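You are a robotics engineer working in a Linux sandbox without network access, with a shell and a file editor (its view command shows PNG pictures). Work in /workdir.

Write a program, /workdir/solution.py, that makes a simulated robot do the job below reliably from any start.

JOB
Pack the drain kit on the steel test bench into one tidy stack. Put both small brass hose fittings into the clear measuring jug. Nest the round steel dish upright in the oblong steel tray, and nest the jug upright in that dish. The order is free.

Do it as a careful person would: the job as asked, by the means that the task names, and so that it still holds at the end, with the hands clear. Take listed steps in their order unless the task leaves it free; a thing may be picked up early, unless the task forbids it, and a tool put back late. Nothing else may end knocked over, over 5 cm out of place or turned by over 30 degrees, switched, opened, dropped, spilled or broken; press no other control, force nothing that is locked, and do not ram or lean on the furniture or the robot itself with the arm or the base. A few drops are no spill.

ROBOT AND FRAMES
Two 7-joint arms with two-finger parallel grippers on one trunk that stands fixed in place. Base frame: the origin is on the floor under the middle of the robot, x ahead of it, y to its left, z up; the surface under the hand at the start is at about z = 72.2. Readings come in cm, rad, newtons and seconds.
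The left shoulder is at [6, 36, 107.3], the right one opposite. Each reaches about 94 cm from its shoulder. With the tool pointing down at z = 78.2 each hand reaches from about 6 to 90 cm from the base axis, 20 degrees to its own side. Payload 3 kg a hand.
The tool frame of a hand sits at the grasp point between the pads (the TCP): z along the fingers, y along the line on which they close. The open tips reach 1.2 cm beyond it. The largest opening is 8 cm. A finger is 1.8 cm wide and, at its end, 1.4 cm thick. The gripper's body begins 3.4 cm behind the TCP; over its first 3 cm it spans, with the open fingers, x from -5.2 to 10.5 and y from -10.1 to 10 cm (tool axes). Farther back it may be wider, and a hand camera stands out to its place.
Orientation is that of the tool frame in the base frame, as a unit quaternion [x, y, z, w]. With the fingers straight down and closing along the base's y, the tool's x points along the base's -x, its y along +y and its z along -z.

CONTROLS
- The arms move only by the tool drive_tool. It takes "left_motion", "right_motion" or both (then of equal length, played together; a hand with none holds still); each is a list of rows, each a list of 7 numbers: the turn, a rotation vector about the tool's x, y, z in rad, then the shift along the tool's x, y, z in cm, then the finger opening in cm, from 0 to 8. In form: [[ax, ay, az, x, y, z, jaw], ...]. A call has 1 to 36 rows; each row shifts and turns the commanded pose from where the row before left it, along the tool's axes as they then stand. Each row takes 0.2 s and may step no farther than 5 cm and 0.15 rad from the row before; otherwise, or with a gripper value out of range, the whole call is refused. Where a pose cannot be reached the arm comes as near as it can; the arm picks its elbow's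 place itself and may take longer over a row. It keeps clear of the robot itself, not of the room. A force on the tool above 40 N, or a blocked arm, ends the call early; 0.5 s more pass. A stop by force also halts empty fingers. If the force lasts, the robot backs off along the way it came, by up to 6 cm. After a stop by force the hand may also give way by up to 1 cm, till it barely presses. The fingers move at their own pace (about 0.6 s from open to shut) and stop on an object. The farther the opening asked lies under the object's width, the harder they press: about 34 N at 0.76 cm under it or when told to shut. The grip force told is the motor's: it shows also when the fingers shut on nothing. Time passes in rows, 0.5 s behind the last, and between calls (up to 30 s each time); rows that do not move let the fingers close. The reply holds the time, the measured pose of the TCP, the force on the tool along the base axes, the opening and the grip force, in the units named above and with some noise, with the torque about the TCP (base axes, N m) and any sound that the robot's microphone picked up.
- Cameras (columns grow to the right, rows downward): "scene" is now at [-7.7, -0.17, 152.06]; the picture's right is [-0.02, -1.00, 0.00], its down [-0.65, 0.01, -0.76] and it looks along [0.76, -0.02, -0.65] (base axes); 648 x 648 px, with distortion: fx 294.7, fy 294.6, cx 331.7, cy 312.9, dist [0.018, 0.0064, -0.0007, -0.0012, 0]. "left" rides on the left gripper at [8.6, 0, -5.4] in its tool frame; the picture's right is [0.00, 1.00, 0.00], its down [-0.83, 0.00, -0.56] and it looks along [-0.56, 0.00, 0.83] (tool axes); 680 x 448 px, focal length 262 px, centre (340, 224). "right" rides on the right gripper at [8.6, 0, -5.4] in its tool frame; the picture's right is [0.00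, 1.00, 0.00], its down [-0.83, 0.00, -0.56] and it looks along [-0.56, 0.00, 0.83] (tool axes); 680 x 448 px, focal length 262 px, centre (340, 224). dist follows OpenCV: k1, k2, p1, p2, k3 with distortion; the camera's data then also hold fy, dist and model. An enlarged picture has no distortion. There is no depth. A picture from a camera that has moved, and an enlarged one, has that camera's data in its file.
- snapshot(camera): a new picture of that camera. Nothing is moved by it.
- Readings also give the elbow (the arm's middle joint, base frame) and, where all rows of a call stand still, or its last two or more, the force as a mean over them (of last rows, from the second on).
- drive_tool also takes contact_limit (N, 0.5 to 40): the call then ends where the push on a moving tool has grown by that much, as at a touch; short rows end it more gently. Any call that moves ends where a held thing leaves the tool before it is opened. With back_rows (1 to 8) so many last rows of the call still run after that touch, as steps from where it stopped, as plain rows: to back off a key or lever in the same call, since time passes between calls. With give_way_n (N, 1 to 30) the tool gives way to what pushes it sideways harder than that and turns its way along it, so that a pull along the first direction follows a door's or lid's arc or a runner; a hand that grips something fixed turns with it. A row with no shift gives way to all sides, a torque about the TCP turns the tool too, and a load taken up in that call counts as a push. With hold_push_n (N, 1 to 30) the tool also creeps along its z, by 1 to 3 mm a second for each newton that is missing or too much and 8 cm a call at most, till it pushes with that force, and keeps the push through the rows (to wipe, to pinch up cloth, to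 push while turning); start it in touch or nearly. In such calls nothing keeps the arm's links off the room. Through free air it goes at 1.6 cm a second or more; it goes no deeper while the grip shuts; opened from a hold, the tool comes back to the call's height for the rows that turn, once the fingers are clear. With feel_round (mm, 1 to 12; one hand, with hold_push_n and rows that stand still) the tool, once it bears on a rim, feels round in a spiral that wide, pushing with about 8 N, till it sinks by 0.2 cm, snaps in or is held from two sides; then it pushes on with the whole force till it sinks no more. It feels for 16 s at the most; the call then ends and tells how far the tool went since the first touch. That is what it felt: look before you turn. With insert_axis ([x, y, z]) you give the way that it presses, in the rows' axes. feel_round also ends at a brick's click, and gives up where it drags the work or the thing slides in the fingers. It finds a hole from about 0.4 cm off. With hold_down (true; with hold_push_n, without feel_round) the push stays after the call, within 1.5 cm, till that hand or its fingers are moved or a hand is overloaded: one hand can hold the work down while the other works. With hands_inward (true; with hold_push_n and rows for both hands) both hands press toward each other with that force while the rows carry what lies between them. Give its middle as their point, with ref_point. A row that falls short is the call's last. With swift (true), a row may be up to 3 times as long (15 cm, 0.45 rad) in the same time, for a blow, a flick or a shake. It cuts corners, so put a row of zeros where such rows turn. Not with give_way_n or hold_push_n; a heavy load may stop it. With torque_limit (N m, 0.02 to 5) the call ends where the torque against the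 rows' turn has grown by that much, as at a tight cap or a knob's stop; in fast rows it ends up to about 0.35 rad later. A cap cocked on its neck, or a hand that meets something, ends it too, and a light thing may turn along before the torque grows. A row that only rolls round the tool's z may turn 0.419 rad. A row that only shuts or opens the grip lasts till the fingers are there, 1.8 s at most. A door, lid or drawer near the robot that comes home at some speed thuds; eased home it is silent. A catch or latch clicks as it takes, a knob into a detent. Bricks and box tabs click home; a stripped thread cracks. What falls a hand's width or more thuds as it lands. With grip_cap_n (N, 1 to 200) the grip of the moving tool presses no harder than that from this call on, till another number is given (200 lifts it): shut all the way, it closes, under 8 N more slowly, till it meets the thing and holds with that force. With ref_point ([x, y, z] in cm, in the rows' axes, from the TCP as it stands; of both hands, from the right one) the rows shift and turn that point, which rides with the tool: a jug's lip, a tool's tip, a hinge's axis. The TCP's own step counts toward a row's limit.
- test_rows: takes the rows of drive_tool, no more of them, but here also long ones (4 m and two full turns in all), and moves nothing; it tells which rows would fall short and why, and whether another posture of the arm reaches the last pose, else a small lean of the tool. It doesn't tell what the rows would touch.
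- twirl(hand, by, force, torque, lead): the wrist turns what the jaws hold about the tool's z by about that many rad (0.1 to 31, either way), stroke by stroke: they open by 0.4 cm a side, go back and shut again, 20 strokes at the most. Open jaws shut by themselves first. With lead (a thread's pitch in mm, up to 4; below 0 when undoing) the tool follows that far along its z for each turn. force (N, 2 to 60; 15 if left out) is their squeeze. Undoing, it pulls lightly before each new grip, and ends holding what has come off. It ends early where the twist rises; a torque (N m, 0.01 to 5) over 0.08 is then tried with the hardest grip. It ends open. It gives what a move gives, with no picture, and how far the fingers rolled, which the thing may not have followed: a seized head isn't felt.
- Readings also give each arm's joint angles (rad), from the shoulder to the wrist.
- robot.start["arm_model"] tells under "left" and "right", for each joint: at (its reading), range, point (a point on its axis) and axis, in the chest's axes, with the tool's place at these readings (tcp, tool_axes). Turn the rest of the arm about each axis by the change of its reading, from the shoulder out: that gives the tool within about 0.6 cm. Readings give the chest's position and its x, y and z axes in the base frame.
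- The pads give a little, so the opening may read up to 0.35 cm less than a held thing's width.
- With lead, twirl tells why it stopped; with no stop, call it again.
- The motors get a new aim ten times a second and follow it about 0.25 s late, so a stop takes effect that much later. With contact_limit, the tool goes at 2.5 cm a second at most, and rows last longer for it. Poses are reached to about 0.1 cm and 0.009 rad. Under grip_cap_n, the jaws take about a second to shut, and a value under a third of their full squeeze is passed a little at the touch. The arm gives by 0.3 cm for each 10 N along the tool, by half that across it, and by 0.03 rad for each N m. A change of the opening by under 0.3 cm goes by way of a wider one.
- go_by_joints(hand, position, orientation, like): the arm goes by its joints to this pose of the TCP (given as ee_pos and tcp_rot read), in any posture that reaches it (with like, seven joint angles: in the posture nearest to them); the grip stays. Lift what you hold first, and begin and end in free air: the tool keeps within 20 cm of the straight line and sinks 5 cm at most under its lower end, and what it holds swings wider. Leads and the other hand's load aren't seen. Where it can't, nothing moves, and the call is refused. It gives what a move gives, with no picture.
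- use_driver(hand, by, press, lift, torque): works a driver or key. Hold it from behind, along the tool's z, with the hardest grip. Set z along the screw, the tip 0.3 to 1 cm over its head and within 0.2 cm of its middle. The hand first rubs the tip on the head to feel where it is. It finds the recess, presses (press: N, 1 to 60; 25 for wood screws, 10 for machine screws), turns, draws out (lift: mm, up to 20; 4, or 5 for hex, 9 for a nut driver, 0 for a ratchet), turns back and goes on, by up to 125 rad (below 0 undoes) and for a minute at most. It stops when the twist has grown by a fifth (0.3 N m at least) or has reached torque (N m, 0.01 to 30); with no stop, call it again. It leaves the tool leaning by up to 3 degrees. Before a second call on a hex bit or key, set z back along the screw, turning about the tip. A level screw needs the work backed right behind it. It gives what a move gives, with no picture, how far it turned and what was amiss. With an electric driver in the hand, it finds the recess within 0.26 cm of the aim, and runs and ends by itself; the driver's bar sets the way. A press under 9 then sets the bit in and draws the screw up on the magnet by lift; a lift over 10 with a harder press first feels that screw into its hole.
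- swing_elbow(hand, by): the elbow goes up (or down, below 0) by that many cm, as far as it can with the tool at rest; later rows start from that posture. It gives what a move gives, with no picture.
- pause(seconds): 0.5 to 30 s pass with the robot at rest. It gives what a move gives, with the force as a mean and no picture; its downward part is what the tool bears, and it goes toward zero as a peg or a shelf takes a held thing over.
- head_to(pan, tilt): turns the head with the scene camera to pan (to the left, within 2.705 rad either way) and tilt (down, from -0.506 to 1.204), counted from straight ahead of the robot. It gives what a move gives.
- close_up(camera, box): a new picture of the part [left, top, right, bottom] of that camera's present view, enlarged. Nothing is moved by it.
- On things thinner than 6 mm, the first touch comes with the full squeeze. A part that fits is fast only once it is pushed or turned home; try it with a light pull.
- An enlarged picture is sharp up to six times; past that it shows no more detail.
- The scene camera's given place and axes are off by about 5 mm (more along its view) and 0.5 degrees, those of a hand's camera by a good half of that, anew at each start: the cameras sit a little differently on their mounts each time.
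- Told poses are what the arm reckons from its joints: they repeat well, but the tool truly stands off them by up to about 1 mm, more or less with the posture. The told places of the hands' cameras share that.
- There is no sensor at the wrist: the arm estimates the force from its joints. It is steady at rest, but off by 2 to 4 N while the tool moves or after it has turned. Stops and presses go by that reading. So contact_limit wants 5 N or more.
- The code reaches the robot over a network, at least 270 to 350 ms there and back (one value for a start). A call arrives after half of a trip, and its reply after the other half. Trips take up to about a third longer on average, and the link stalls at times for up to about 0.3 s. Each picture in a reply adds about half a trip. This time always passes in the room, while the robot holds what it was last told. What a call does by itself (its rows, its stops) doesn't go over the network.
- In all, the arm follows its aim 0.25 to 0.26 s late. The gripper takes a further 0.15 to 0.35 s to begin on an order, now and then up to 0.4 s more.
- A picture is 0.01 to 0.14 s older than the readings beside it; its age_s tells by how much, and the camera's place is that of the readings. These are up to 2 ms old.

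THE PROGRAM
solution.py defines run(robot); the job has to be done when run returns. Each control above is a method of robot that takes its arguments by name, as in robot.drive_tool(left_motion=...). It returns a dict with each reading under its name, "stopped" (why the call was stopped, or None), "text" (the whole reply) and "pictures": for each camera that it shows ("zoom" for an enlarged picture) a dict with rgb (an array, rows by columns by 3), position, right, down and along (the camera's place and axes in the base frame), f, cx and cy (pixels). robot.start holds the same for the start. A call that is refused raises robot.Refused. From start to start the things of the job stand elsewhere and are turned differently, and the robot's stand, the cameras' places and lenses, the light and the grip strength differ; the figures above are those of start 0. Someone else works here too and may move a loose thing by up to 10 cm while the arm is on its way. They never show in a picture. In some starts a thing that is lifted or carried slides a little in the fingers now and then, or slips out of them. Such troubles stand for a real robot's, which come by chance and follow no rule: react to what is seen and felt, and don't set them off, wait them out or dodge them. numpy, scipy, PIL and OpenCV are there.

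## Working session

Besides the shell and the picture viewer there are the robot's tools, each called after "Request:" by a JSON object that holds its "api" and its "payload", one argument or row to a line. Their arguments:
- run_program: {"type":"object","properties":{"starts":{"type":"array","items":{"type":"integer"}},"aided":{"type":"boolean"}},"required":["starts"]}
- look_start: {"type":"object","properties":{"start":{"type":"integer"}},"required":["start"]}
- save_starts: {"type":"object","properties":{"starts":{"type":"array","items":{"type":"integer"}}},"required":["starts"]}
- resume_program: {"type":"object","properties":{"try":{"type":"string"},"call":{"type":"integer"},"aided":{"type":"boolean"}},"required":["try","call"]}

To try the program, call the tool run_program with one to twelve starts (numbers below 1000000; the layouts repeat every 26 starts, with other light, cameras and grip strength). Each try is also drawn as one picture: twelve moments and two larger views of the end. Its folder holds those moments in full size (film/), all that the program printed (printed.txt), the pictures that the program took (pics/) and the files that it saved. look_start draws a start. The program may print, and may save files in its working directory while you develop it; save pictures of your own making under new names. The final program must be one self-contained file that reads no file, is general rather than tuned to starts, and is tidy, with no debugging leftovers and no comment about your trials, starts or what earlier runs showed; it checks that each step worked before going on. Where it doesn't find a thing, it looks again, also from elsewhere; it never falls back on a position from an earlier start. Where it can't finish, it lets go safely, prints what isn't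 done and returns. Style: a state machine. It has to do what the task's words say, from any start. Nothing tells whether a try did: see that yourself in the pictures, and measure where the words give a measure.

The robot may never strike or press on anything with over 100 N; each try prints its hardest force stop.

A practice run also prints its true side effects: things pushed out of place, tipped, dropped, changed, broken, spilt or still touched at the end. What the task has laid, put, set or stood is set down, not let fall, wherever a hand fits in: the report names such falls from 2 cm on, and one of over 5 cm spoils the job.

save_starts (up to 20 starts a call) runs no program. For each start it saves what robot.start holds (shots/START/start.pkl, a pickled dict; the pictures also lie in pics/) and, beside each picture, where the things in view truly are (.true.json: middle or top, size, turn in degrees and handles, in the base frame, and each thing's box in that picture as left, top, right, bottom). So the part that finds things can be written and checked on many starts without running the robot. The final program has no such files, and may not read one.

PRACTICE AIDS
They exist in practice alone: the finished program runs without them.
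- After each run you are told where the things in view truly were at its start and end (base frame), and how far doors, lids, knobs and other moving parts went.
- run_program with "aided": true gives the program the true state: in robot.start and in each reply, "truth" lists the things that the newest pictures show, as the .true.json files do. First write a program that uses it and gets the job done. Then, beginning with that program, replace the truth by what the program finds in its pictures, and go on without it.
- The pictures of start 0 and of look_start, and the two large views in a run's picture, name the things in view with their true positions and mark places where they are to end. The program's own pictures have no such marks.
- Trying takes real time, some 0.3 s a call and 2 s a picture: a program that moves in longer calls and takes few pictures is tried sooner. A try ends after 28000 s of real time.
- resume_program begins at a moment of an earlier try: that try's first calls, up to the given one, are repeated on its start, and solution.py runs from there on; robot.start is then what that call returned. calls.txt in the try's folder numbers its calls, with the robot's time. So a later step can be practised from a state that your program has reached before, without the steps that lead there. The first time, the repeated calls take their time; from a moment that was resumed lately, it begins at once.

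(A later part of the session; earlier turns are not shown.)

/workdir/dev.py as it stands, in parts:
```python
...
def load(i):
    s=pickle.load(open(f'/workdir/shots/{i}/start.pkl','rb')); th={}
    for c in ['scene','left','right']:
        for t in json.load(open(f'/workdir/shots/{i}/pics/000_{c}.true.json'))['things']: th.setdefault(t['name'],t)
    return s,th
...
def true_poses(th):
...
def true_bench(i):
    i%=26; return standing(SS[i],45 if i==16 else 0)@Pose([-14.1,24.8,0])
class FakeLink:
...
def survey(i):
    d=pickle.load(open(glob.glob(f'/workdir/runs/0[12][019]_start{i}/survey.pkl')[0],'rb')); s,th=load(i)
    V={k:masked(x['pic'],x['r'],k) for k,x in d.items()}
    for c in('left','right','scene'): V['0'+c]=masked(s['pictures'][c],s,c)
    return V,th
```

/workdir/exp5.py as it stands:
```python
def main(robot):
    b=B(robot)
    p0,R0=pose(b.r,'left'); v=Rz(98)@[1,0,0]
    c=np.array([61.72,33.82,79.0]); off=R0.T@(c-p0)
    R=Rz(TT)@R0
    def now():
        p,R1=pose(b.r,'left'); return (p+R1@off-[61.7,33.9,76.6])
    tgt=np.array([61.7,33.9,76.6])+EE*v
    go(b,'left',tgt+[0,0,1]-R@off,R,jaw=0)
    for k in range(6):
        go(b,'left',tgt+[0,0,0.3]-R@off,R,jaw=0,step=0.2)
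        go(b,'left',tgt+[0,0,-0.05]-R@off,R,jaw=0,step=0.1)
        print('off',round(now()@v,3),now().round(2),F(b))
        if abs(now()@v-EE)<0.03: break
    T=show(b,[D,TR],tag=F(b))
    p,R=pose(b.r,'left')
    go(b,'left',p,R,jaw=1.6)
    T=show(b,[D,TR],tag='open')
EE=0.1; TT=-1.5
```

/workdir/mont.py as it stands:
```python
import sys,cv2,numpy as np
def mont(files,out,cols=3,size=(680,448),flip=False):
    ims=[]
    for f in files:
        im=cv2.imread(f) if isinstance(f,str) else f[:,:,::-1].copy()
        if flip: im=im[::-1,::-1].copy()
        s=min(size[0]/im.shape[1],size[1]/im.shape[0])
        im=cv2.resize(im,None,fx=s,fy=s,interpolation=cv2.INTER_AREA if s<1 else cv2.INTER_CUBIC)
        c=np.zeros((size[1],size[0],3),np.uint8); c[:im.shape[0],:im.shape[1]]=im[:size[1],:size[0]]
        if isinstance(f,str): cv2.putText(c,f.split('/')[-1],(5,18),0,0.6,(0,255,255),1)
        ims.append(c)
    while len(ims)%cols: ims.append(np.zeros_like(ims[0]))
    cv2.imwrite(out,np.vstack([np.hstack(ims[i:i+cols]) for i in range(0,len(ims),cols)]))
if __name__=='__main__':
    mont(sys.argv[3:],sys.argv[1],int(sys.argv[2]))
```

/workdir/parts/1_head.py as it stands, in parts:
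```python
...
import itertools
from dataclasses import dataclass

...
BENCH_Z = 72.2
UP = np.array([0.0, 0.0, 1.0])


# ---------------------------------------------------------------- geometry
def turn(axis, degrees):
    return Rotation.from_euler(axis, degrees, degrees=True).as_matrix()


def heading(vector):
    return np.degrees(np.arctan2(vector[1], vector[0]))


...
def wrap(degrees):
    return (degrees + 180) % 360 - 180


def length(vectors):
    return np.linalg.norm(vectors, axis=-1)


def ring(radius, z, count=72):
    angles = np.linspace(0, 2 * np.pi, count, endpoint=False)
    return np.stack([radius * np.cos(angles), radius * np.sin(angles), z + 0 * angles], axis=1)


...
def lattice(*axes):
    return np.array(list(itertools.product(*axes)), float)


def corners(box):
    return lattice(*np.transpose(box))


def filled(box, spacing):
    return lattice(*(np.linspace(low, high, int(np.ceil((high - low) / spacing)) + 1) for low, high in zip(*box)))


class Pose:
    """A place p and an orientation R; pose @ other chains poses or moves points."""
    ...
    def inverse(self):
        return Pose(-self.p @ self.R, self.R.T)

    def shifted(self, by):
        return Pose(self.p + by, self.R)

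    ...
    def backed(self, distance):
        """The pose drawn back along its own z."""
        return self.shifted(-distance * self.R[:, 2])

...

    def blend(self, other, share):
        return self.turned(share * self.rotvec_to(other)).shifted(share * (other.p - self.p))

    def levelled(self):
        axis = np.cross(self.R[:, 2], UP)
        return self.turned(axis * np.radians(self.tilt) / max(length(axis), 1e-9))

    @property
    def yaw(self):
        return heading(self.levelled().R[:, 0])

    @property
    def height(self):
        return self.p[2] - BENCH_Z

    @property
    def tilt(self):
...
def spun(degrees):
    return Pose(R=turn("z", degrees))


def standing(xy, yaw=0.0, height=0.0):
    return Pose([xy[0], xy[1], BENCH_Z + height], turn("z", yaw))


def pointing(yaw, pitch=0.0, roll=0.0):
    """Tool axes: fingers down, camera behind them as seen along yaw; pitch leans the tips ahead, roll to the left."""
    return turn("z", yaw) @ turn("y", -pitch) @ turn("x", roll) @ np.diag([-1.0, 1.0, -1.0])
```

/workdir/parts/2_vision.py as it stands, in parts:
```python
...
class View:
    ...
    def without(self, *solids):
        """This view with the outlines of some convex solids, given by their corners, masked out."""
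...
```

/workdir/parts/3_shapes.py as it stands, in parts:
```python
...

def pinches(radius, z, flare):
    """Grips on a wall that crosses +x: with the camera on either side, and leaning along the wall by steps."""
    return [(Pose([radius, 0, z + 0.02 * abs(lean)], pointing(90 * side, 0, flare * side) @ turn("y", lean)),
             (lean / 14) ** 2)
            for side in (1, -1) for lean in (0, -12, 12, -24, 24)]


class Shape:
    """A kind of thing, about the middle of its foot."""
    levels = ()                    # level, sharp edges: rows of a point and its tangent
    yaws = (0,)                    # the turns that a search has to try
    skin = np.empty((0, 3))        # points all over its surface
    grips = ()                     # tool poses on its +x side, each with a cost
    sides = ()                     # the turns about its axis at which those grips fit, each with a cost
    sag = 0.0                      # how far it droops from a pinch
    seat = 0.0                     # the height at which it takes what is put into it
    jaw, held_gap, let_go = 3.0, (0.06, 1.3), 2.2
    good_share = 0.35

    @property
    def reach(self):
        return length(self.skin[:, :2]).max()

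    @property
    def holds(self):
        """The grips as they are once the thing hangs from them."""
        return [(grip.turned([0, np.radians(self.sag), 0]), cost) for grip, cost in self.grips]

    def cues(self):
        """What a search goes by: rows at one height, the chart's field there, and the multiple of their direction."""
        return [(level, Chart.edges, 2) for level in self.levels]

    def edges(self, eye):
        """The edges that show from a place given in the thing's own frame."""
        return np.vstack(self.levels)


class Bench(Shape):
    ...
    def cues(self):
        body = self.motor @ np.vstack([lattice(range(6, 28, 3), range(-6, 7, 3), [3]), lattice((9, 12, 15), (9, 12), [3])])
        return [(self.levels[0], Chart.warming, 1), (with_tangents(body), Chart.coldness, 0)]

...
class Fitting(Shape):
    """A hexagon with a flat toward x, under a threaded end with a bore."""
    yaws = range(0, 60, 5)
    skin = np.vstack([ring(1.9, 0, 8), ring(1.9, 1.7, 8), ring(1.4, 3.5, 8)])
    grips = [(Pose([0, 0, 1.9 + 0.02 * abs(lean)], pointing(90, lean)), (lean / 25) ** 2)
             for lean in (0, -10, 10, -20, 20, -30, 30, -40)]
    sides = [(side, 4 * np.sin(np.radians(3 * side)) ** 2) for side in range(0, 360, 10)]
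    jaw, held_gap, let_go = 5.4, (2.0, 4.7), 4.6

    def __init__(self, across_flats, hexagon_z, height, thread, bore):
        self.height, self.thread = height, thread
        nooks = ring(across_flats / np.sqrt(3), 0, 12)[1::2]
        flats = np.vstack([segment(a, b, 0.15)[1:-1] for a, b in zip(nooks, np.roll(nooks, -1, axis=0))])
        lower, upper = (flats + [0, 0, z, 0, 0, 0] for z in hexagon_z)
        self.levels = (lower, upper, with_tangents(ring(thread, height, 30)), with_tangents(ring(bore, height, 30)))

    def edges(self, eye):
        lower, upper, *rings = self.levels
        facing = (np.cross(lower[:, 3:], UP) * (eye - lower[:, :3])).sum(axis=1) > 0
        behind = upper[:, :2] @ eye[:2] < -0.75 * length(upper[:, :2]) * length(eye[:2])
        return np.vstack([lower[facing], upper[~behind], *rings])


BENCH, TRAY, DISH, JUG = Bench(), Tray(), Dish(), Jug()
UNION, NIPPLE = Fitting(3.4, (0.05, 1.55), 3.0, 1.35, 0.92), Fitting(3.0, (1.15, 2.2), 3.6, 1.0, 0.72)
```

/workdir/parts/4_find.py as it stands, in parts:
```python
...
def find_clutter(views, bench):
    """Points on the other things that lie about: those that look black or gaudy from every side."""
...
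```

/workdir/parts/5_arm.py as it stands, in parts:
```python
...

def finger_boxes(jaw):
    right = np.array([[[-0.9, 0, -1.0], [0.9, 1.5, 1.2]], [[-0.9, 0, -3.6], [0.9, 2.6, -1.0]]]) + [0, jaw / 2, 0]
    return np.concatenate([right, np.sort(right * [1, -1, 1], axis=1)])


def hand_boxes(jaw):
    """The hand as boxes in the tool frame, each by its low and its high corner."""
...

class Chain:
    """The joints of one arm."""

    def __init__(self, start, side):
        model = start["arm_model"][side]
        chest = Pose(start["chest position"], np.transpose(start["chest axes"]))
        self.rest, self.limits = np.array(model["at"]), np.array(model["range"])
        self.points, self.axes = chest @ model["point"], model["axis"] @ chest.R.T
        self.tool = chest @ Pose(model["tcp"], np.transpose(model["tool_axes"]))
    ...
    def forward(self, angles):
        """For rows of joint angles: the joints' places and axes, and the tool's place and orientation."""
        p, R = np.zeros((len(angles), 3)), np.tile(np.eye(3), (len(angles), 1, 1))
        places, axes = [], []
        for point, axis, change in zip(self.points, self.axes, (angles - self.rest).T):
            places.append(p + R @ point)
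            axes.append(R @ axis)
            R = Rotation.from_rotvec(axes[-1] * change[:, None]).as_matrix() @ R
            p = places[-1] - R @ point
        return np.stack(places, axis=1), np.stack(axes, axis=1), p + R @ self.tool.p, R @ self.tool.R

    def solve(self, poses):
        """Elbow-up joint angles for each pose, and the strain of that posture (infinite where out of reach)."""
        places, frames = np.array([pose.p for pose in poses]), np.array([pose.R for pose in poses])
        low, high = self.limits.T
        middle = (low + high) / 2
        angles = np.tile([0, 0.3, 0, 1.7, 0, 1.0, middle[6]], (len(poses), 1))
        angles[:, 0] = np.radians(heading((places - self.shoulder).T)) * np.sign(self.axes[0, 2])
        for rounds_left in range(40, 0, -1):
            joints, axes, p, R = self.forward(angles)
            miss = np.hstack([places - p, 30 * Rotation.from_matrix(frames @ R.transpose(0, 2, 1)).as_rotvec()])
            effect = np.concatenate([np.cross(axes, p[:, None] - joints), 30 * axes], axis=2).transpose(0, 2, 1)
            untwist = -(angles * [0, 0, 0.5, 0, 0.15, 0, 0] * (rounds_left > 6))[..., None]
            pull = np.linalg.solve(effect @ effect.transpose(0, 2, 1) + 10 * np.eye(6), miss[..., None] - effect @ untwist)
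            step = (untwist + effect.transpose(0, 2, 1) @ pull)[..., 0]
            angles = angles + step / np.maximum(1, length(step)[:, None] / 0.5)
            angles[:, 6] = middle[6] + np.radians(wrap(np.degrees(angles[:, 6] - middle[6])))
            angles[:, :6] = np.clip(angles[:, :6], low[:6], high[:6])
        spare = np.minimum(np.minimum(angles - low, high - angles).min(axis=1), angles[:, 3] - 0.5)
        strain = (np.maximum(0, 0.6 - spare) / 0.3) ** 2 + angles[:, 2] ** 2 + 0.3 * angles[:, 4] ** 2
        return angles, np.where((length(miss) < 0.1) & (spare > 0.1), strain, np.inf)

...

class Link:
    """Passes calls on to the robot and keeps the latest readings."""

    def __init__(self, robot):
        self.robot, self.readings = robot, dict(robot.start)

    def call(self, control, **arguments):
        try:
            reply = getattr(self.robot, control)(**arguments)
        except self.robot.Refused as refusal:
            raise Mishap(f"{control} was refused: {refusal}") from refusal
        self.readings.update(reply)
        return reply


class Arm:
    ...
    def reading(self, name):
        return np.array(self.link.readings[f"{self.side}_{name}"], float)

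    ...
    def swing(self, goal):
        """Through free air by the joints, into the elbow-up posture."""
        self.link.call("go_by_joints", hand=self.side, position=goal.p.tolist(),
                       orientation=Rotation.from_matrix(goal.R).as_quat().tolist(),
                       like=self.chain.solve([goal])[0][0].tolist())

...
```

```bash
cd /workdir && cat > t12.py <<'EOF'
from t10 import *
from scipy.optimize import least_squares
s,_=load(0)
for h in('left','right'):
    c=Chain(s,h); print(h,c.limits.T,'\n',c.points,'\n',c.axes,c.rest,c.tool.p)
def grip(lean,roll,dy,jaw,back):
    R=pointing(0,lean,roll); p=Pose([0,0,0],R)
    low=min((p @ corners(box))[:, 2].min() for box in hand_boxes(jaw))
    return Pose([-back*np.sign(lean),dy,max(1.9,0.45-low)],R)
rng=np.random.default_rng(0)
for i in (2,4,5,23):
    s,th=load(i); tb=true_bench(i); P=standing(th['brass hose nipple']['centre'])
    c=Chain(s,'right')
    for a in(-50,-25,0,25,50):
        g=P@spun(tb.yaw+a+180)@grip(-60,0,0,5,0.5)
        an,st=c.solve([g,g.backed(14)])
        best=None
        def f(q):
            j,ax,p,R=c.forward(q[None]); return np.r_[p[0]-g.p,30*Rotation.from_matrix(R[0]@g.R.T).as_rotvec(),0.02*((q-c.limits.mean(1))/np.ptp(c.limits,axis=1)*2)**3]
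        sols=[]
        for k in range(8):
            r=least_squares(f,rng.uniform(*c.limits.T),bounds=c.limits.T,max_nfev=80)
            if length(r.fun[:6])<0.1: sols.append((round(float(np.minimum(r.x-c.limits[:,0],c.limits[:,1]-r.x).min()),2),r.x,c.forward(r.x[None])[0][0][3]))
        sols.sort(key=lambda x:-x[0])
        print(i,a,st,an[0],'|',*(sols[0] if sols else ()))
EOF
python t12.py
```

```text
left [[-2.86 -1.73 -2.86  0.1  -2.86 -0.58 -3.65]
 [ 2.86  1.73  2.86  3.04  2.86  3.12  2.08]] 
 [[  6.02  36.   107.31]
 [  6.02  36.   107.31]
 [ -4.35  37.45 137.13]
 [  3.14  35.29 139.83]
 [ 39.86  25.79 129.63]
 [ 39.86  25.79 129.63]
 [ 48.38  23.68 118.92]] 
 [[ 0.    0.   -1.  ]
 [ 0.14  0.99  0.  ]
 [ 0.33 -0.05 -0.94]
 [ 0.26  0.96  0.04]
 [-0.86  0.21  0.46]
 [ 0.24  0.97  0.  ]
 [ 0.   -0.    1.  ]] [ 0.14 -0.34  0.13  2.38  0.05  1.1   0.24] [ 48.38  23.68 108.92]
right [[-2.86 -1.73 -2.86  0.1  -2.86 -0.58 -3.65]
 [ 2.86  1.73  2.86  3.04  2.86  3.12  2.08]] 
 [[  6.   -36.   107.31]
 [  6.   -36.   107.31]
 [  6.2  -35.95 138.91]
 [ 13.98 -33.2  138.86]
 [ 50.82 -20.2  134.75]
 [ 50.82 -20.2  134.75]
 [ 59.11 -17.27 124.05]] 
 [[ 0.    0.    1.  ]
 [-0.26  0.97  0.  ]
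 [ 0.01  0.    1.  ]
 [-0.33  0.94  0.  ]
 [ 0.9   0.32 -0.31]
 [-0.33  0.94 -0.  ]
 [-0.   -0.   -1.  ]] [ 0.26  0.01  0.08  1.88 -0.    1.26  0.34] [ 59.1  -17.28 114.05]
2 -50 [1.02 0.79] [ 0.34  0.75 -0.19  2.03 -1.81  0.79 -0.37] | 0.94 [ 0.03  0.74  0.14  2.05 -1.92  0.97 -0.43] [ 33.25 -34.12 125.18]
2 -25 [2.47 1.76] [ 0.13  0.69 -0.06  2.13 -2.5   0.75 -0.19] | 0.38 [ 0.41  0.73 -0.32  2.1  -2.48  0.65 -0.04] [ 31.71 -27.79 125.67]
2 0 [inf inf] [-0.05  0.67  0.03  2.16 -2.86  0.73 -0.02] |
2 25 [inf inf] [-0.81  1.15  0.53  2.17 -0.64 -0.58 -3.67] | 0.44 [-0.39  0.72  0.27  2.1   2.42  0.67  0.1 ] [ 31.57 -44.23 125.85]
2 50 [0.97 0.74] [-0.39  0.75  0.2   2.02  1.76  0.8   0.39] | 0.92 [-0.62  0.81  0.45  2.02  1.66  0.65  0.37] [ 30.81 -49.44 123.71]
4 -50 [1.   0.82] [ 0.31  0.83 -0.23  1.87 -1.78  0.72 -0.46] | 0.7 [ 0.75  1.03 -0.75  1.86 -1.49  0.37 -0.43] [ 31.87 -19.53 118.51]
4 -25 [2.54 1.94] [ 0.06  0.77 -0.06  1.95 -2.5   0.66 -0.25] | 0.36 [ 0.15  0.78 -0.15  1.94 -2.5   0.63 -0.2 ] [ 33.83 -32.88 124.1 ]
4 0 [inf inf] [-0.22  0.77  0.16  1.96 -2.86  0.62 -0.1 ] |
4 25 [inf inf] [-0.71  1.17  0.44  1.94 -0.8  -0.58 -3.4 ] | 0.56 [-0.73  0.94  0.63  1.86  2.3   0.4  -0.05] [ 31.17 -52.15 120.42]
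4 50 [0.85 0.68] [-0.45  0.85  0.26  1.84  1.62  0.75  0.52] | 0.89 [-0.32  0.83  0.12  1.85  1.69  0.83  0.52] [ 33.72 -44.28 122.45]
5 -50 [0.8  0.54] [ 0.61  0.67 -0.18  2.2  -1.6   0.9  -0.32] | 0.83 [ 0.96  0.75 -0.52  2.21 -1.45  0.69 -0.33] [ 24.8  -16.48 125.51]
5 -25 [1.51 1.66] [ 0.46  0.6  -0.09  2.33 -2.23  0.87 -0.15] | 0.65 [ 0.67  0.63 -0.29  2.31 -2.21  0.78 -0.08] [ 27.11 -22.38 128.15]
5 0 [inf inf] [ 0.28  0.57 -0.04  2.4  -2.86  0.88 -0.03] | 0.0 [ 0.73  0.64 -0.42  2.38 -2.86  0.81  0.22] [ 26.69 -21.89 128.25]
5 25 [inf inf] [ 0.37  0.57 -0.22  2.47 -2.86  0.97  0.17] | 0.1 [-0.35  0.63  0.39  2.37  2.76  0.8  -0.17] [ 30.37 -41.5  128.32]
5 50 [ inf 1.36] [-0.85  1.17  0.55  2.28 -1.07 -0.58 -3.65] | 0.4 [-2.13 -0.97  2.24  2.4   2.46  1.45  0.62] [ 26.82 -14.8  120.84]
23 -50 [2.17  inf] [ 0.01  0.49 -0.08  2.65 -2.35  1.02  0.03] | 0.43 [ 0.6   0.61 -0.57  2.61 -2.3   0.8   0.24] [ 28.13 -26.3  129.26]
23 -25 [inf inf] [-0.06  0.48 -0.16  2.73 -2.86  1.09  0.1 ] | 0.01 [ 0.91  0.82 -0.8   2.69 -2.86  0.94  0.69] [ 27.34 -18.38 124.64]
23 0 [inf inf] [ 0.49  0.65 -0.71  2.83 -2.86  1.3   0.39] | 0.27 [-1.48  0.73  0.74  2.64  2.6   0.8  -0.51] [ 13.79 -61.05 126.73]
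23 25 [ inf 2.36] [-1.62  1.17  0.51  2.55 -1.17 -0.58 -3.89] | 0.5 [ 1.58 -0.79 -2.32  2.53  1.94  0.52 -0.21] [ 12.21 -62.3  125.61]
23 50 [0.67 0.41] [-0.82  0.56  0.14  2.45  1.47  0.98  0.17] | 0.59 [-0.1   0.65 -0.54  2.45  1.68  1.35  0.17] [ 30.22 -42.66 128.15]
```

```bash
cd /workdir && python - <<'EOF'
p='parts/5_arm.py'; s=open(p).read()
# hand geometry moves in front of the shapes, which use it
a=s.index('def finger_boxes'); b=s.index('class Chain')
hand=s[a:b]; s=s[:a]+s[b:]
a=s.index('    def solve(self, poses)'); b=s.index('class Link')
s=s[:a]+'''    def solve(self, poses, angles):
        """Joint angles near the given ones for each pose, and each posture's strain (infinite where out of reach)."""
        places, frames = np.array([pose.p for pose in poses]), np.array([pose.R for pose in poses])
        low, high = self.limits.T
        middle = (low + high) / 2
        for rounds_left in range(40, 0, -1):
            joints, axes, p, R = self.forward(angles)
            miss = np.hstack([places - p, 30 * Rotation.from_matrix(frames @ R.transpose(0, 2, 1)).as_rotvec()])
            effect = np.concatenate([np.cross(axes, p[:, None] - joints), 30 * axes], axis=2).transpose(0, 2, 1)
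            untwist = -(angles * [0, 0, 0.5, 0, 0.15, 0, 0] * (rounds_left > 6))[..., None]
            pull = np.linalg.solve(effect @ effect.transpose(0, 2, 1) + 10 * np.eye(6), miss[..., None] - effect @ untwist)
            step = (untwist + effect.transpose(0, 2, 1) @ pull)[..., 0]
            angles = angles + step / np.maximum(1, length(step)[:, None] / 0.5)
            angles[:, 6] = middle[6] + np.radians(wrap(np.degrees(angles[:, 6] - middle[6])))
            angles[:, :6] = np.clip(angles[:, :6], low[:6], high[:6])
        spare = np.minimum(np.minimum(angles - low, high - angles).min(axis=1), angles[:, 3] - 0.5)
        strain = (np.maximum(0, 0.6 - spare) / 0.3) ** 2 + angles[:, 2] ** 2 + 0.3 * angles[:, 4] ** 2
        return angles, np.where((length(miss) < 0.1) & (spare > 0.1), strain, np.inf)

    def postures(self, poses):
        """The easiest elbow-up posture for each pose; for a tool that lies low the forearm may roll either way."""
        rolls = (0, -2, 2) if max(180 - pose.tilt for pose in poses) > 42 else (0,)
        seeds = np.array([[np.radians(heading(pose.p - self.shoulder)) * np.sign(self.axes[0, 2]), 0.3, 0, 1.7, roll, 1.0, -0.8]
                          for roll in rolls for pose in poses])
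        angles, strain = self.solve(list(poses) * len(rolls), seeds)
        best = strain.reshape(len(rolls), -1).argmin(axis=0) * len(poses) + np.arange(len(poses))
        return angles[best], strain[best]


'''+s[b:]
s=s.replace("like=self.chain.solve([goal])[0][0].tolist()","like=self.chain.postures([goal])[0][0].tolist()")
open(p,'w').write(s)

p='parts/3_shapes.py'; s=open(p).read()
a=s.index('def pinches'); b=s.index('class Shape')
s=s[:a]+s[b:]
grips='''

# ---------------------------------------------------------------- the hand and its grips

'''+hand+'''def lowest_point(tool, jaw):
    return (tool @ np.vstack([corners(box) for box in hand_boxes(jaw)]))[:, 2].min()


@dataclass
class Grip:
    """A pose of the tool, the opening with which it goes in there, and how awkward that is."""
    tool: Pose
    jaw: float
    cost: float


def pinches(radius, z, flare):
    """Grips on a wall that crosses +x: with the camera on either side, and leaning along the wall by steps."""
    return [Grip(Pose([radius, 0, z + 0.02 * abs(lean)], pointing(90 * side, 0, flare * side) @ turn("y", lean)),
                 3.0, (lean / 14) ** 2)
            for side in (1, -1) for lean in (0, -12, 12, -24, 24)]


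def clasps():
    """Grips round a small thing; for tight corners the hand also lies low, rolls, goes off centre or stops short."""
    plain = lattice(range(-40, 31, 10), [0], [0], [0])
    cornered = lattice((35, -50, -60), (0, -12, 12), (0, -1.4, 1.4), (0.4, 1.1))
    grips = []
    for lean, roll, aside, short in np.vstack([plain, cornered]):
        tool, jaw = Pose(R=pointing(90, lean, roll)), 5.2 + 2 * abs(aside)
        grips.append(Grip(tool.shifted([aside, -short * np.sign(lean), max(1.8, 0.55 - lowest_point(tool, jaw))]), jaw,
                          min((lean / 25) ** 2, 3.5) + abs(roll) / 10 + abs(aside) / 2 + 2 * short ** 2))
    return grips
'''
s=grips+s
s=s.replace("    grips = ()                     # tool poses on its +x side, each with a cost","    grips = ()                     # ways to hold it")
s=s.replace("    jaw, held_gap, let_go = 3.0, (0.06, 1.3), 2.2","    held_gap, let_go = (0.06, 1.3), 2.2")
s=s.replace("    jaw, held_gap, let_go = 5.4, (2.0, 4.7), 4.6","    held_gap, let_go = (1.5, 4.7), 4.6")
a=s.index('    @property\n    def holds'); b=s.index('    def cues(self):\n        """What')
s=s[:a]+s[b:]
s=s.replace('''    grips = [(Pose([0, 0, 1.9 + 0.02 * abs(lean)], pointing(90, lean)), (lean / 25) ** 2)
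             for lean in (0, -10, 10, -20, 20, -30, 30, -40)]
''','    grips = clasps()\n')
s=s.replace("4 * np.sin(np.radians(3 * side)) ** 2","3 * np.sin(np.radians(3 * side)) ** 2")
open(p,'w').write(s)
p='parts/1_head.py'; s=open(p).read()
s=s.replace("from dataclasses import dataclass","from dataclasses import dataclass, replace")
s=s.replace("UP = np.array([0.0, 0.0, 1.0])\n","UP = np.array([0.0, 0.0, 1.0])\nNO_POINTS = np.empty((0, 3))\n")
s=s.replace('''    return lattice(*np.transpose(box))''','''    return lattice(*np.transpose(box))''')
open(p,'w').write(s)
EOF
sed -i 's/skin = np.empty((0, 3))        # points/skin = NO_POINTS               # points/' parts/3_shapes.py
cat > parts/6_room.py <<'EOF'


# ---------------------------------------------------------------- planning

@dataclass(eq=False)
class Thing:
    name: str
    shape: Shape
    pose: Pose = None

    @property
    def skin(self):
        return self.pose @ self.shape.skin

    @property
    def seat(self):
        return Pose(self.pose @ [0, 0, self.shape.seat], turn("z", self.pose.yaw))


@dataclass
class Plan(Grip):
    """A grip with the arm that makes it, the pose from which it goes in, and the joint angles there."""
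    arm: Arm
    hover: Pose
    angles: np.ndarray


def hand_clearance(grip, points):
    """The least distance from some points to all the space that the hand takes on its way in along its z."""
    boxes = hand_boxes(grip.jaw)
    boxes[:, 0, 2] -= 25
    local = grip.tool.inverse() @ points
    local = local[(np.abs(local[:, :2]) < 13).all(axis=1) & (local[:, 2] < 4)]
    outside = np.maximum(boxes[:, None, 0] - local, local - boxes[:, None, 1])
    return length(np.maximum(outside, 0)).min(initial=2.5)


class Room:
    """The space over the bench, for a hand that has to go right up to some things and to keep away from the others."""
    HOVER, MARGIN, HEADROOM = 14, 3, 2.0
    LOW, CELLS = np.array([-40, -160]), (220, 320)
    HAND = np.vstack([filled(box, 2.5) for box in hand_boxes(6.0)])

    def __init__(self, bench, clutter, near=(), others=(), unsure=()):
        """Routes give the unsure things a wide berth: they may have been moved since they were seen."""
        self.bench = bench
        self.near = np.vstack([NO_POINTS, *(thing.skin for thing in near)])
        tall = clutter[:, 2] > BENCH_Z + 3.5
        solid, self.vague = np.vstack([bench @ BENCH.skin, clutter[~tall], *(thing.skin for thing in others)]), clutter[tall]
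        self.firm = np.vstack([solid, bench @ BENCH.walls])
        self.tree = KDTree(self.firm)
        berths = [Pose(thing.pose.p) @ ring(radius, thing.shape.height)
                  for thing in unsure for radius in np.arange(2, thing.shape.reach + 8, 3)]
        points = np.vstack([solid, self.vague, self.near, *berths])
        tops = np.full(self.CELLS, BENCH_Z + 1)
        np.maximum.at(tops, self.cell(points), points[:, 2])
        span = np.arange(-self.MARGIN, self.MARGIN + 1)
        self.tops = ndimage.grey_dilation(tops, footprint=np.hypot(span, span[:, None]) <= self.MARGIN)

    def cell(self, points):
        return tuple(np.clip(np.round(points[:, :2] - self.LOW).astype(int), 0, np.subtract(self.CELLS, 1)).T)

    def lift_needed(self, points):
        return max(0.0, (self.tops[self.cell(points)] + self.HEADROOM - points[:, 2]).max())

    def drawn_back(self, tool, at_least=HOVER):
        """The tool drawn back along its z until no part of the hand is under or close beside anything."""
        return next((pose for pose in map(tool.backed, range(at_least, 30, 2))
                     if self.lift_needed(pose @ self.HAND) < self.HEADROOM), tool.backed(30))

    def crowding(self, grip, load):
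        gap = hand_clearance(grip, self.firm)
        if len(load):
            gap = min(gap, self.tree.query(grip.tool @ load)[0].min() - 0.5)
        if gap < 0.35 or lowest_point(grip.tool, grip.jaw) < BENCH_Z + 0.3 or hand_clearance(grip, self.near) < 0.25:
            return np.inf
        return 2 * (2.5 - gap) ** 2 + max(0, 2 - hand_clearance(grip, self.vague)) ** 2

    def cheapest(self, arm, grips, load=NO_POINTS, bound=np.inf):
        """The least awkward of some grips that the arm can make; load holds points in the tool frame."""
        grips = sorted((grip for grip in grips if length(grip.tool.p - arm.chain.shoulder) < 96), key=lambda grip: grip.cost)
        best = None
        for first in range(0, len(grips), 72):
            batch = [replace(grip, cost=grip.cost + self.crowding(grip, load))
                     for grip in grips[first:first + 72] if grip.cost < bound]
            batch = [grip for grip in batch if grip.cost < bound]
            if not batch:
                continue
            hovers = [self.drawn_back(grip.tool) for grip in batch]
            down, strain_down = arm.chain.postures([grip.tool for grip in batch])
            up, strain_up = arm.chain.solve(hovers, down)
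            joints = arm.chain.forward(down)[0]
            gap = self.tree.query(np.linspace(joints[:, 3], joints[:, 5], 6))[0].min(axis=0)
            costs = [grip.cost for grip in batch] + np.maximum(strain_down, strain_up) + (np.maximum(0, 11 - gap) / 2) ** 2
            costs[(gap < 7) | (np.abs(up - down).max(axis=1) > 1.3)] = np.inf
            k = costs.argmin()
            if costs[k] < bound:
                best, bound = Plan(batch[k].tool, batch[k].jaw, costs[k], arm, hovers[k], up[k]), costs[k]
        return best

    def route(self, arm, goal, angles, pace, load=NO_POINTS, upright=None):
        """Waypoints for a low, clear way to a place straight above the goal, where the joints are near the given angles.

        load holds points, and upright a pose that has to stay level, both in the tool frame.
        """
        start, now, body = arm.pose, arm.reading("joint angles"), np.vstack([self.HAND, load])
        angles = arm.chain.solve([goal], angles[None])[0][0]
        shares = np.linspace(0, 1, 3 + int(max(length(goal.p - start.p), 20 * np.abs(angles - now).max()) / pace))
        seeds = now + np.outer(shares, angles - now)
        frames = [Pose(R=R) for R in arm.chain.forward(seeds)[3]]
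        if upright:
            frames = [(frame @ upright).levelled() @ upright.inverse() for frame in frames]
        routes = []
        for bulge in lattice((0, -8, 8), (0, -10, 10), [0]) @ self.bench.R.T:
            poses = [Pose(start.p + share * (goal.p - start.p) + np.sin(np.pi * share) * bulge, frame.R)
                     for share, frame in zip(shares, frames)]
            poses[0], poses[-1] = start, goal
            z = ndimage.maximum_filter1d([pose.p[2] + self.lift_needed(pose @ body) for pose in poses], 3)
            z = np.minimum(np.maximum.accumulate(z), np.maximum.accumulate(z[::-1])[::-1])
            poses = [pose.shifted((level - pose.p[2]) * UP) for pose, level in zip(poses, z)]
            inward = (self.bench.inverse() @ [pose.p for pose in poses])[:, 0]
            astray = 10 * max(0, inward.max() - max(inward[0], inward[-1], 30)) + bool(len(load)) * max(0, 5 - inward.min())
            routes.append((z.max() + 0.5 * length(bulge) + astray, poses))
        routes.sort(key=lambda entry: entry[0])
        return next((poses for _, poses in routes if np.isfinite(arm.chain.solve(poses, seeds)[1]).all()), routes[0][1])
EOF
cat > t10.py <<'EOF'
from dev import *
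def world(i):
    V,th=survey(i); tb=true_bench(i); T=true_poses(th)
    things={n:Thing(n,sh,T[n]) for n,sh in(('tray',TRAY),('dish',DISH),('jug',JUG))}
    for n,sh in(('union',UNION),('nipple',NIPPLE)):
        t=th['brass hose '+n]; things[n]=Thing(n,sh,standing(t['centre'],t['yaw']+30))
    cl=find_clutter([V[k].without(*[tb@h for h in BENCH.motor_parts]) for k in('left','right','scene')],tb)
    for n in('union','nipple'): cl=cl[length(cl[:,:2]-things[n].pose.p[:2])>3.5]
    cl=cl[KDTree(tb@BENCH.skin).query(cl)[0]>2.5]
    return tb,cl,things
if __name__=='__main__':
  for i in [int(a) for a in sys.argv[1:]] or range(26):
    tb,cl,things=world(i); s,_=load(i); arms=[Arm(FakeLink(s),h) for h in('left','right')]
    th=things['nipple']; sh=th.shape; del things['union']
    for nojug in(0,1):
        t0=time.time()
        room=Room(tb,cl,[th],[t for t in things.values() if t is not th and not(nojug and t.name=='jug')])
        G=[Grip(th.pose@spun(a)@g.tool,g.jaw,g.cost+c) for g in sh.grips for a,c in sh.sides]
        o=''
        for arm in arms:
            p=room.cheapest(arm,G)
            if p: o+=f" {arm.side[0]} cost {p.cost:.1f} gap {hand_clearance(p,room.firm):.1f} tilt {180-p.tool.tilt:.0f} dir {heading(p.tool.R[:,2])-tb.yaw:.0f} off {p.tool.p-th.pose.p} jaw {p.jaw:.0f} back {length(p.hover.p-p.tool.p):.0f} j5 {p.angles[4]:.1f} |"
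        print(i,nojug,o,round(time.time()-t0,1),flush=True)
EOF
python t10.py 0 1 2 3 > v/p1.txt & python t10.py 4 5 6 16 23 > v/p2.txt; wait; cat v/p1.txt v/p2.txt
```

```text
0 0  r cost 5.5 gap 2.5 tilt 35 dir 11 off [-0.66  1.3   2.58] jaw 8 back 14 j5 2.1 | 2.5
0 1  r cost 5.5 gap 2.5 tilt 35 dir 11 off [-0.66  1.3   2.58] jaw 8 back 14 j5 2.1 | 1.8
1 0  3.2
1 1  r cost 4.9 gap 2.5 tilt 60 dir -82 off [-1.44  0.2   2.9 ] jaw 8 back 14 j5 -1.0 | 1.2
2 0  r cost 10.3 gap 1.3 tilt 51 dir 30 off [-1.28  0.68  2.73] jaw 8 back 14 j5 2.1 | 4.0
2 1  r cost 10.3 gap 1.3 tilt 51 dir 30 off [-1.28  0.68  2.73] jaw 8 back 14 j5 2.1 | 3.5
3 0  l cost 6.4 gap 1.9 tilt 60 dir -8 off [-0.4   0.06  2.9 ] jaw 5 back 14 j5 -1.2 | r cost 11.8 gap 1.6 tilt 37 dir -88 off [-0.99  1.48  2.96] jaw 8 back 18 j5 -0.7 | 5.4
3 1  l cost 2.8 gap 2.0 tilt 35 dir -68 off [-0.15  0.37  2.58] jaw 5 back 14 j5 0.0 | r cost 4.8 gap 2.5 tilt 60 dir -68 off [-0.15  0.37  2.9 ] jaw 5 back 14 j5 -1.1 | 1.1
4 0  3.1
4 1  r cost 13.1 gap 0.6 tilt 60 dir -27 off [-0.36  0.18  2.9 ] jaw 5 back 14 j5 -2.3 | 4.2
5 0  l cost 12.5 gap 1.4 tilt 61 dir -23 off [-1.72 -0.46  3.13] jaw 8 back 14 j5 -2.1 | r cost 13.2 gap 1.4 tilt 61 dir -23 off [-1.72 -0.46  3.13] jaw 8 back 14 j5 -2.0 | 7.2
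5 1  l cost 9.1 gap 1.2 tilt 35 dir -37 off [-0.04  1.78  2.58] jaw 8 back 14 j5 -0.1 | r cost 8.5 gap 1.8 tilt 60 dir -47 off [0.27 1.76 2.9 ] jaw 8 back 14 j5 -1.4 | 5.5
6 0  r cost 9.5 gap 1.3 tilt 30 dir -57 off [0.   0.   2.04] jaw 5 back 14 j5 -0.9 | 3.6
6 1  r cost 6.3 gap 2.0 tilt 37 dir -47 off [-0.16  0.37  2.94] jaw 5 back 14 j5 -0.2 | 1.6
16 0  l cost 5.5 gap 2.0 tilt 60 dir -0 off [-1.27  0.71  2.9 ] jaw 8 back 14 j5 -1.1 | r cost 4.8 gap 2.0 tilt 37 dir -20 off [-1.27  0.71  2.96] jaw 8 back 14 j5 -0.0 | 2.2
16 1  l cost 5.5 gap 2.0 tilt 60 dir -0 off [-1.27  0.71  2.9 ] jaw 8 back 14 j5 -1.1 | r cost 4.8 gap 2.0 tilt 37 dir -20 off [-1.27  0.71  2.96] jaw 8 back 14 j5 -0.0 | 1.7
23 0  r cost 12.3 gap 1.5 tilt 61 dir 33 off [-1.77  0.15  3.13] jaw 8 back 14 j5 1.4 | 3.0
23 1  r cost 12.3 gap 1.5 tilt 61 dir 33 off [-1.77  0.15  3.13] jaw 8 back 14 j5 1.4 | 3.1
```

```bash
cd /workdir && ls runs; grep -il "mean" runs/*/printed.txt | head; grep -h -i "mean" runs/011_start13/printed.txt | head -5 | cut -c1-600; sed -n 1,200p exp5.py | grep -n -i "force\|mean" | head -20; tail -40 runs/011_start13/printed.txt | cut -c1-220
```

```text
003_start18
004_start23
005_start23
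006_start23
007_start23
008_start8
009_start23
010_start13
011_start13
012_start13
013_start13
014_start13
015_start13
016_start13
017_start13
019_start16
019_start3
020_start0
020_start1
020_start10
020_start11
020_start12
020_start2
020_start4
020_start5
020_start6
020_start7
020_start8
020_start9
021_start13
021_start14
021_start15
021_start17
021_start18
021_start19
021_start20
021_start21
021_start22
021_start23
021_start24
021_start25
    ipple [60.1, -34.0, 73.9] -142.0 0 [72.2, 75.7]
F[0.8, -0.2, 1.8] gap 2.96 43.0
    union [62.8, -13.8, 74.2] -174.0 108 [71.4, 77.1] | ipple [58.9, -9.6, 74.3] -133.0 180 [72.6, 76.1] | jug [60.9, -12.0, 72.6] 98.0
F[2.4, -0.8, 0.6] gap 0.52 42.3
   pinched  dish [85.8, 40.0, 74.4] 104.0 2 [72.1, 76.8]
   lifted  dish [85.5, 40.3, 78.9] 105.0 8 [75.6, 82.2]
   rolled  dish [85.7, 40.1, 80.3] 104.0 1 [78.1, 82.5]
   dt 0 above  dish [61.7, 33.8, 79.0] 113.0 1 [76.8, 81.2]
   F[3.3, -0.3, -2.7] gap 0.46 42.9  dish [61.7, 33.9, 76.6] 112.0 1 [74.3, 78.9] |  tray [61.7, 33.9, 72.6] 98.0
   dt -4 above  dish [61.7, 33.8, 79.1] 109.0 1 [76.9, 81.4]
   F[1.2, -2.1, -3.3] gap 0.46 43.0  dish [61.7, 33.9, 76.6] 108.0 1 [74.4, 78.8] |  tray [61.7, 33.9, 72.6] 98.0
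   dt -8 above  dish [61.7, 33.8, 79.1] 105.0 0 [76.9, 81.2]
   F[3.1, -1.0, -2.6] gap 0.46 43.7  dish [61.7, 33.8, 76.6] 104.0 1 [74.3, 78.9] |  tray [61.7, 33.9, 72.6] 98.0
   dt -13 above  dish [61.8, 33.9, 79.2] 99.0 1 [77.0, 81.3]
   F[-0.2, -1.5, -0.1] gap 0.46 43.2  dish [61.7, 33.9, 76.6] 99.0 1 [74.4, 78.9] |  tray [61.7, 34.0, 72.6] 98.0
   dt -17 above  dish [61.7, 33.9, 79.1] 95.0 1 [77.0, 81.3]
   F[1.4, -2.5, -3.6] gap 0.46 43.2  dish [61.8, 34.0, 76.7] 96.0 0 [74.5, 78.8] |  tray [61.7, 34.0, 72.6] 98.0
   dt -21 above  dish [61.7, 34.0, 79.1] 91.0 1 [76.8, 81.3]
   F[0.5, -2.2, -0.9] gap 0.46 42.3  dish [61.8, 34.0, 76.6] 91.0 1 [74.4, 78.8] |  tray [61.7, 34.0, 72.6] 98.0
   dt -26 above  dish [61.8, 33.9, 79.2] 86.0 1 [77.0, 81.4]
   F[1.6, -2.5, -2.4] gap 0.46 43.7  dish [61.8, 34.0, 76.6] 87.0 1 [74.4, 78.8] |  tray [61.7, 34.1, 72.6] 98.0
   dt -39 above  dish [61.7, 34.0, 79.1] 73.0 1 [76.9, 81.3]
   F[2.5, -3.5, -1.0] gap 0.46 42.7  dish [61.7, 34.0, 76.6] 73.0 1 [74.4, 78.9] |  tray [61.7, 34.1, 72.6] 98.0
   dt -13 above  dish [61.7, 34.0, 79.0] 99.0 1 [76.8, 81.3]
   F[-0.2, -1.3, -3.6] gap 0.46 42.8  dish [61.8, 34.1, 76.6] 100.0 1 [74.4, 78.9] |  tray [61.7, 34.1, 72.6] 98.0
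   open  dish [61.8, 34.1, 76.6] 100.0 1 [74.4, 78.9] |  tray [61.7, 34.1, 72.6] 98.0
   away  dish [61.8, 34.1, 76.6] 100.0 1 [74.4, 78.9] |  tray [61.7, 34.1, 72.6] 98.0
   F[0.7, -2.0, -3.7] gap 0.43 42.9 union [62.3, -12.9, 74.2] -171.0 108 [71.4, 77.1] | ipple [58.3, -9.1, 74.3] -132.0 180 [72.6, 76.1] | g jug [60.3, -9.9, 79.4] 102.0 0 [72.2, 86.7] | jug [60.6, -11.3, 72.6] 102.0
   F[0.9, -2.0, -8.8] gap 0.43 43.3 union [62.3, -12.8, 81.2] -171.0 107 [78.3, 84.1] | ipple [58.3, -9.0, 81.4] -132.0 180 [79.6, 83.1] | g jug [60.3, -9.9, 86.4] 103.0 0 [79.1, 93.8] | jug [60.6, -11.3, 79.6] 103.0
   F[0.7, -2.0, -8.5] gap 0.43 42.2 g jug [60.3, -9.8, 86.4] 103.0 0 [79.1, 93.8] | jug [60.6, -11.3, 79.6] 103.0
   F[0.8, -1.9, -8.4] gap 0.43 42.9 union [62.2, -12.8, 81.3] -171.0 107 [78.4, 84.2] | ipple [58.3, -9.0, 81.4] -132.0 180 [79.7, 83.2] | g jug [60.3, -9.9, 86.5] 102.0 0 [79.2, 93.9] | jug [60.6, -11.2, 79.7] 102.0
   F[0.6, -3.7, -6.7] gap 0.43 43.3 g jug [60.6, 35.1, 87.7] 132.0 1 [80.3, 95.1] |  dish [61.8, 34.1, 76.6] 100.0 1 [74.4, 78.9] | jug [61.6, 34.0, 80.8] 132.0 |  dish [61.8, 34.1, 75.9] 100.0
   F[0.1, -0.7, -5.0] gap 0.43 43.5 g jug [61.1, 35.3, 84.3] 132.0 1 [76.9, 91.6] |  dish [61.8, 34.1, 76.6] 100.0 1 [74.4, 78.9] | jug [62.0, 34.3, 77.4] 132.0
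   F[1.3, -0.9, -5.6] gap 0.43 43.1 g jug [61.1, 35.3, 83.8] 132.0 1 [76.5, 91.2] |  dish [61.8, 34.1, 76.6] 100.0 1 [74.4, 78.9] | jug [62.0, 34.3, 77.0] 132.0
   F[0.8, -0.6, -5.3] gap 0.43 43.1 g jug [61.1, 35.2, 83.4] 132.0 1 [76.0, 90.7] |  dish [61.8, 34.1, 76.6] 100.0 1 [74.4, 78.9] | jug [62.0, 34.1, 76.5] 132.0
   F[-1.0, -0.6, 0.6] gap 0.43 43.6 g jug [61.1, 35.2, 83.2] 132.0 0 [76.0, 90.5] |  dish [61.8, 34.1, 76.6] 100.0 0 [74.5, 78.8] | jug [62.1, 34.1, 76.4] 132.0
   open g jug [61.1, 35.3, 83.2] 132.0 0 [75.8, 90.5] |  dish [61.8, 34.1, 76.6] 100.0 0 [74.5, 78.8] | jug [62.1, 34.1, 76.3] 132.0
   away g jug [61.1, 35.3, 83.2] 132.0 0 [75.8, 90.5] |  dish [61.8, 34.1, 76.6] 100.0 0 [74.5, 78.8] | jug [62.1, 34.1, 76.3] 132.0 |  tray [61.7, 34.1, 72.6] 98.0
   30s g jug [61.1, 35.3, 83.2] 132.0 0 [75.8, 90.5] |  dish [61.8, 34.1, 76.6] 100.0 0 [74.5, 78.8] | jug [62.1, 34.1, 76.3] 132.0 |  tray [61.7, 34.1, 72.6] 98.0
zoom end [205, 220, 304, 319] {'position': array([ -8.65,   0.92, 150.57]), 'right': array([ 0.1181, -0.993 ,  0.    ]), 'down': array([-0.7746, -0.0922, -0.6257]), 'along': array([ 0.6214,  0.0739, -0.78  ]), 'f': 2047.
```

```bash
cd /workdir && cat lib0.py | head -80; cat runs/012*/printed.txt | cut -c1-200 | head -60
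```

```text
import numpy as np, pickle, time
from scipy.spatial.transform import Rotation as Rot
def pose(r,h): return np.array(r[h+'_ee_pos'],float), Rot.from_quat(r[h+'_tcp_rot']).as_matrix()
def rows_to(p,R,p1,R1,jaw,step=4.5,turn=0.13):
    rv=Rot.from_matrix(R.T@R1).as_rotvec()
    n=max(1,int(np.ceil(max(np.linalg.norm(p1-p)/step,np.linalg.norm(rv)/turn))))
    rows=[]
    for i in range(n):
        Ri=R@Rot.from_rotvec(rv*i/n).as_matrix()
        rows.append([*(rv/n),*(Ri.T@(p1-p)/n),jaw])
    return [[float(x) for x in r] for r in rows]
DOWN=np.diag([-1.,1,-1])
def orient(yaw=0,pitch=0,roll=0):
    # pitch>0: fingers lean forward
    return Rot.from_euler('z',yaw,degrees=True).as_matrix()@Rot.from_euler('y',-pitch,degrees=True).as_matrix()@Rot.from_euler('x',roll,degrees=True).as_matrix()@DOWN
class B:
    def __init__(s,robot): s.robot=robot; s.r=robot.start; s.n=0; s.log=[]
    def go(s,h,p1,R1=None,jaw=8,step=4.5,**kw):
        p,R=pose(s.r,h)
        if R1 is None: R1=R
        p1=np.array(p1,float)
        rows=rows_to(p,R,p1,R1,jaw,step)
        for i in range(0,len(rows),36):
            t=time.time()
            s.r=s.robot.drive_tool(**{h+'_motion':rows[i:i+36]},**kw)
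            if s.r['stopped']: break
        p,R=pose(s.r,h)
        print('go',h,p1.round(1),'err',(p-p1).round(2),np.round(Rot.from_matrix(R.T@R1).magnitude(),3),s.r['stopped'],'F',s.r[h+'_contact_force'],'gap',s.r[h+'_finger_gap'],s.r[h+'_grip_force'],'pics',list(s.r.get('pictures',{})),'t',s.r['t'])
        return s.r
    def keep(s,name,r,cam):
        pickle.dump({'pic':r['pictures'][cam],'r':{k:v for k,v in r.items() if k!='pictures'}},open(f'{name}.pkl','wb'))
    def snap(s,cam,name):
        r=s.robot.snapshot(camera=cam); s.keep(name,r,cam); return r['pictures'][cam]
    def zoom(s,cam,pic,P,rad,name):
        d=np.array(P)-pic['position']; z=d@pic['along']
        u=pic['cx']+pic['f']*(d@pic['right'])/z; v=pic['cy']+pic['f']*(d@pic['down'])/z
        w=pic['f']*rad/z
        H,W=pic['rgb'].shape[:2]
        box=[int(max(0,u-w)),int(max(0,v-w)),int(min(W,u+w)),int(min(H,v+w))]
        r=s.robot.close_up(camera=cam,box=box)
        z=r['pictures']['zoom']
        print('zoom',name,box,{k:(v if k!='rgb' else v.shape) for k,v in z.items()})
        s.keep(name,r,'zoom'); return z
def truth(r): return {t['name']:t for t in r['truth']}
     dish [61.7, 33.8, 79.0] 113.0 1 [76.8, 81.2] |  tray [61.7, 33.9, 72.6] 98.0
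F[1.9, -1.4, -6.6] gap 0.46 42.8
    
   e 0.2 above  dish [61.7, 34.1, 78.0] 113.0 1 [75.7, 80.2] |  tray [61.7, 33.9, 72.6] 98.0
   F[1.9, -0.9, -1.0] gap 0.46 43.2  dish [61.7, 34.2, 76.8] 112.0 1 [74.5, 79.1] |  tray [61.7, 33.9, 72.6] 98.0
   open  dish [61.5, 35.4, 75.6] 111.0 14 [71.5, 79.8] |  tray [61.7, 34.1, 72.6] 98.0
   away  dish [61.5, 35.4, 75.6] 111.0 14 [71.5, 79.8] |  tray [61.7, 34.1, 72.6] 98.0
short [54.7 34.4 80.6] [-0.2  0.1 -0.9]
   F[0.7, -1.1, -6.6] gap 0.43 42.5  dish [61.2, 36.5, 78.5] 121.0 13 [74.3, 82.6] |  tray [62.6, 35.5, 72.6] 104.0
    
   e 0.35 above  dish [62.6, 35.8, 78.0] 121.0 13 [73.9, 82.2] |  tray [62.6, 35.5, 72.6] 104.0
   F[0.9, -1.3, -4.0] gap 0.43 43.4  dish [62.5, 35.9, 76.5] 122.0 14 [72.3, 80.6] |  tray [62.7, 35.1, 72.6] 105.0
   open  dish [62.2, 36.4, 75.6] 119.0 14 [71.4, 79.8] |  tray [62.7, 35.1, 72.6] 105.0
   away  dish [62.2, 36.4, 75.6] 119.0 14 [71.4, 79.8] |  tray [62.7, 35.1, 72.6] 105.0
short [55.4 35.4 76.6] [ 0.4 -0.   0.4]
short [55.4 35.4 80.6] [-0.2  0.  -0.9]
   F[1.4, -1.7, -6.7] gap 0.26 42.9  dish [61.8, 37.4, 78.7] 129.0 13 [74.4, 82.9] |  tray [63.8, 36.7, 72.6] 113.0
    
   e 0.5 above  dish [63.6, 37.2, 78.1] 129.0 13 [73.9, 82.4] |  tray [63.8, 36.7, 72.6] 113.0
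   F[2.7, -1.0, -4.8] gap 0.26 43.7  dish [63.5, 37.2, 76.6] 129.0 13 [72.3, 80.9] |  tray [63.8, 36.6, 72.6] 113.0
   open  dish [63.2, 37.8, 75.6] 126.0 14 [71.5, 79.8] |  tray [63.8, 36.5, 72.6] 113.0
   away  dish [63.2, 37.8, 75.6] 126.0 14 [71.5, 79.8] |  tray [63.8, 36.5, 72.6] 113.0
short [56.4 36.8 76.6] [0.  0.  0.6]
short [56.4 36.8 76.6] [0.2 0.  0.5]
short [56.4 36.8 80.6] [-0.1  0.1 -1.1]
   F[1.0, -1.1, -6.6] gap 0.26 43.1  dish [63.0, 38.1, 78.3] 130.0 15 [73.8, 82.9] |  tray [64.8, 37.4, 72.6] 117.0
    
   e 0.7 above  dish [64.5, 38.0, 78.0] 130.0 14 [73.4, 82.5] |  tray [64.8, 37.4, 72.6] 117.0
   F[1.5, -2.2, -3.7] gap 0.26 43.2  dish [64.5, 38.1, 76.4] 130.0 14 [71.9, 81.0] |  tray [64.8, 37.4, 72.6] 117.0
   open  dish [64.3, 38.6, 75.6] 130.0 14 [71.4, 79.8] |  tray [64.8, 37.3, 72.6] 117.0
   away  dish [64.3, 38.6, 75.6] 130.0 14 [71.4, 79.8] |  tray [64.8, 37.3, 72.6] 117.0
   F[0.5, -2.5, -7.4] gap 0.38 43.3  dish [64.1, 38.9, 80.0] 134.0 14 [75.5, 84.5] |  tray [64.5, 37.6, 72.6] 118.0
    
   e -0.3 above  dish [64.6, 37.3, 78.0] 134.0 13 [73.5, 82.4] |  tray [64.5, 37.6, 72.6] 118.0
short [58.  36.1 77. ] [0.  0.1 0.5]
   F[-0.4, 1.5, 4.8] gap 0.41 43.3  dish [64.7, 37.3, 77.5] 134.0 11 [73.5, 81.4] |  tray [64.6, 37.5, 72.8] 118.0
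   open  dish [64.3, 38.4, 75.6] 133.0 14 [71.4, 79.9] |  tray [64.8, 37.1, 72.6] 119.0
   away  dish [64.3, 38.4, 75.6] 133.0 14 [71.4, 79.9] |  tray [64.8, 37.1, 72.6] 119.0
   F[1.1, -0.9, -7.0] gap 0.46 43.1  dish [64.0, 38.8, 79.9] 137.0 13 [75.5, 84.2] |  tray [64.4, 37.5, 72.6] 120.0
```

```bash
cd /workdir && cat > solution.py <<'EOF'
import numpy as np
def run(robot):
    z=[0,0,0,0,0,0,8]
    def d(rows,**k):
        r=robot.drive_tool(left_motion=rows,**k); print(len(rows),r['t'],r['left_ee_pos'],r['left_tcp_rot'],r['left_contact_force'],{k:v for k,v in r.items() if 'mean' in k}); return r
    r=d([[0,0,0,0,0,1,8],z,z,z]); print(r['text'][:900]); print(list(r))
    for i in range(3): d([z])
    for i in range(2): d([z,z,z])
    for i in range(2): d([[0,0,0,0,0,0,4+i]])
    for i in range(6): d([[0,0,0,0,0,0.1,5],[0]*6+[5],[0]*6+[5],[0]*6+[5]])
    for i in range(4): d([[0,0,0,0,0.02,0,5]])
    r=robot.pause(seconds=1); print(r['left_ee_pos'],r['left_contact_force'],r['text'][:400])
EOF
```

```text
(no output)
```

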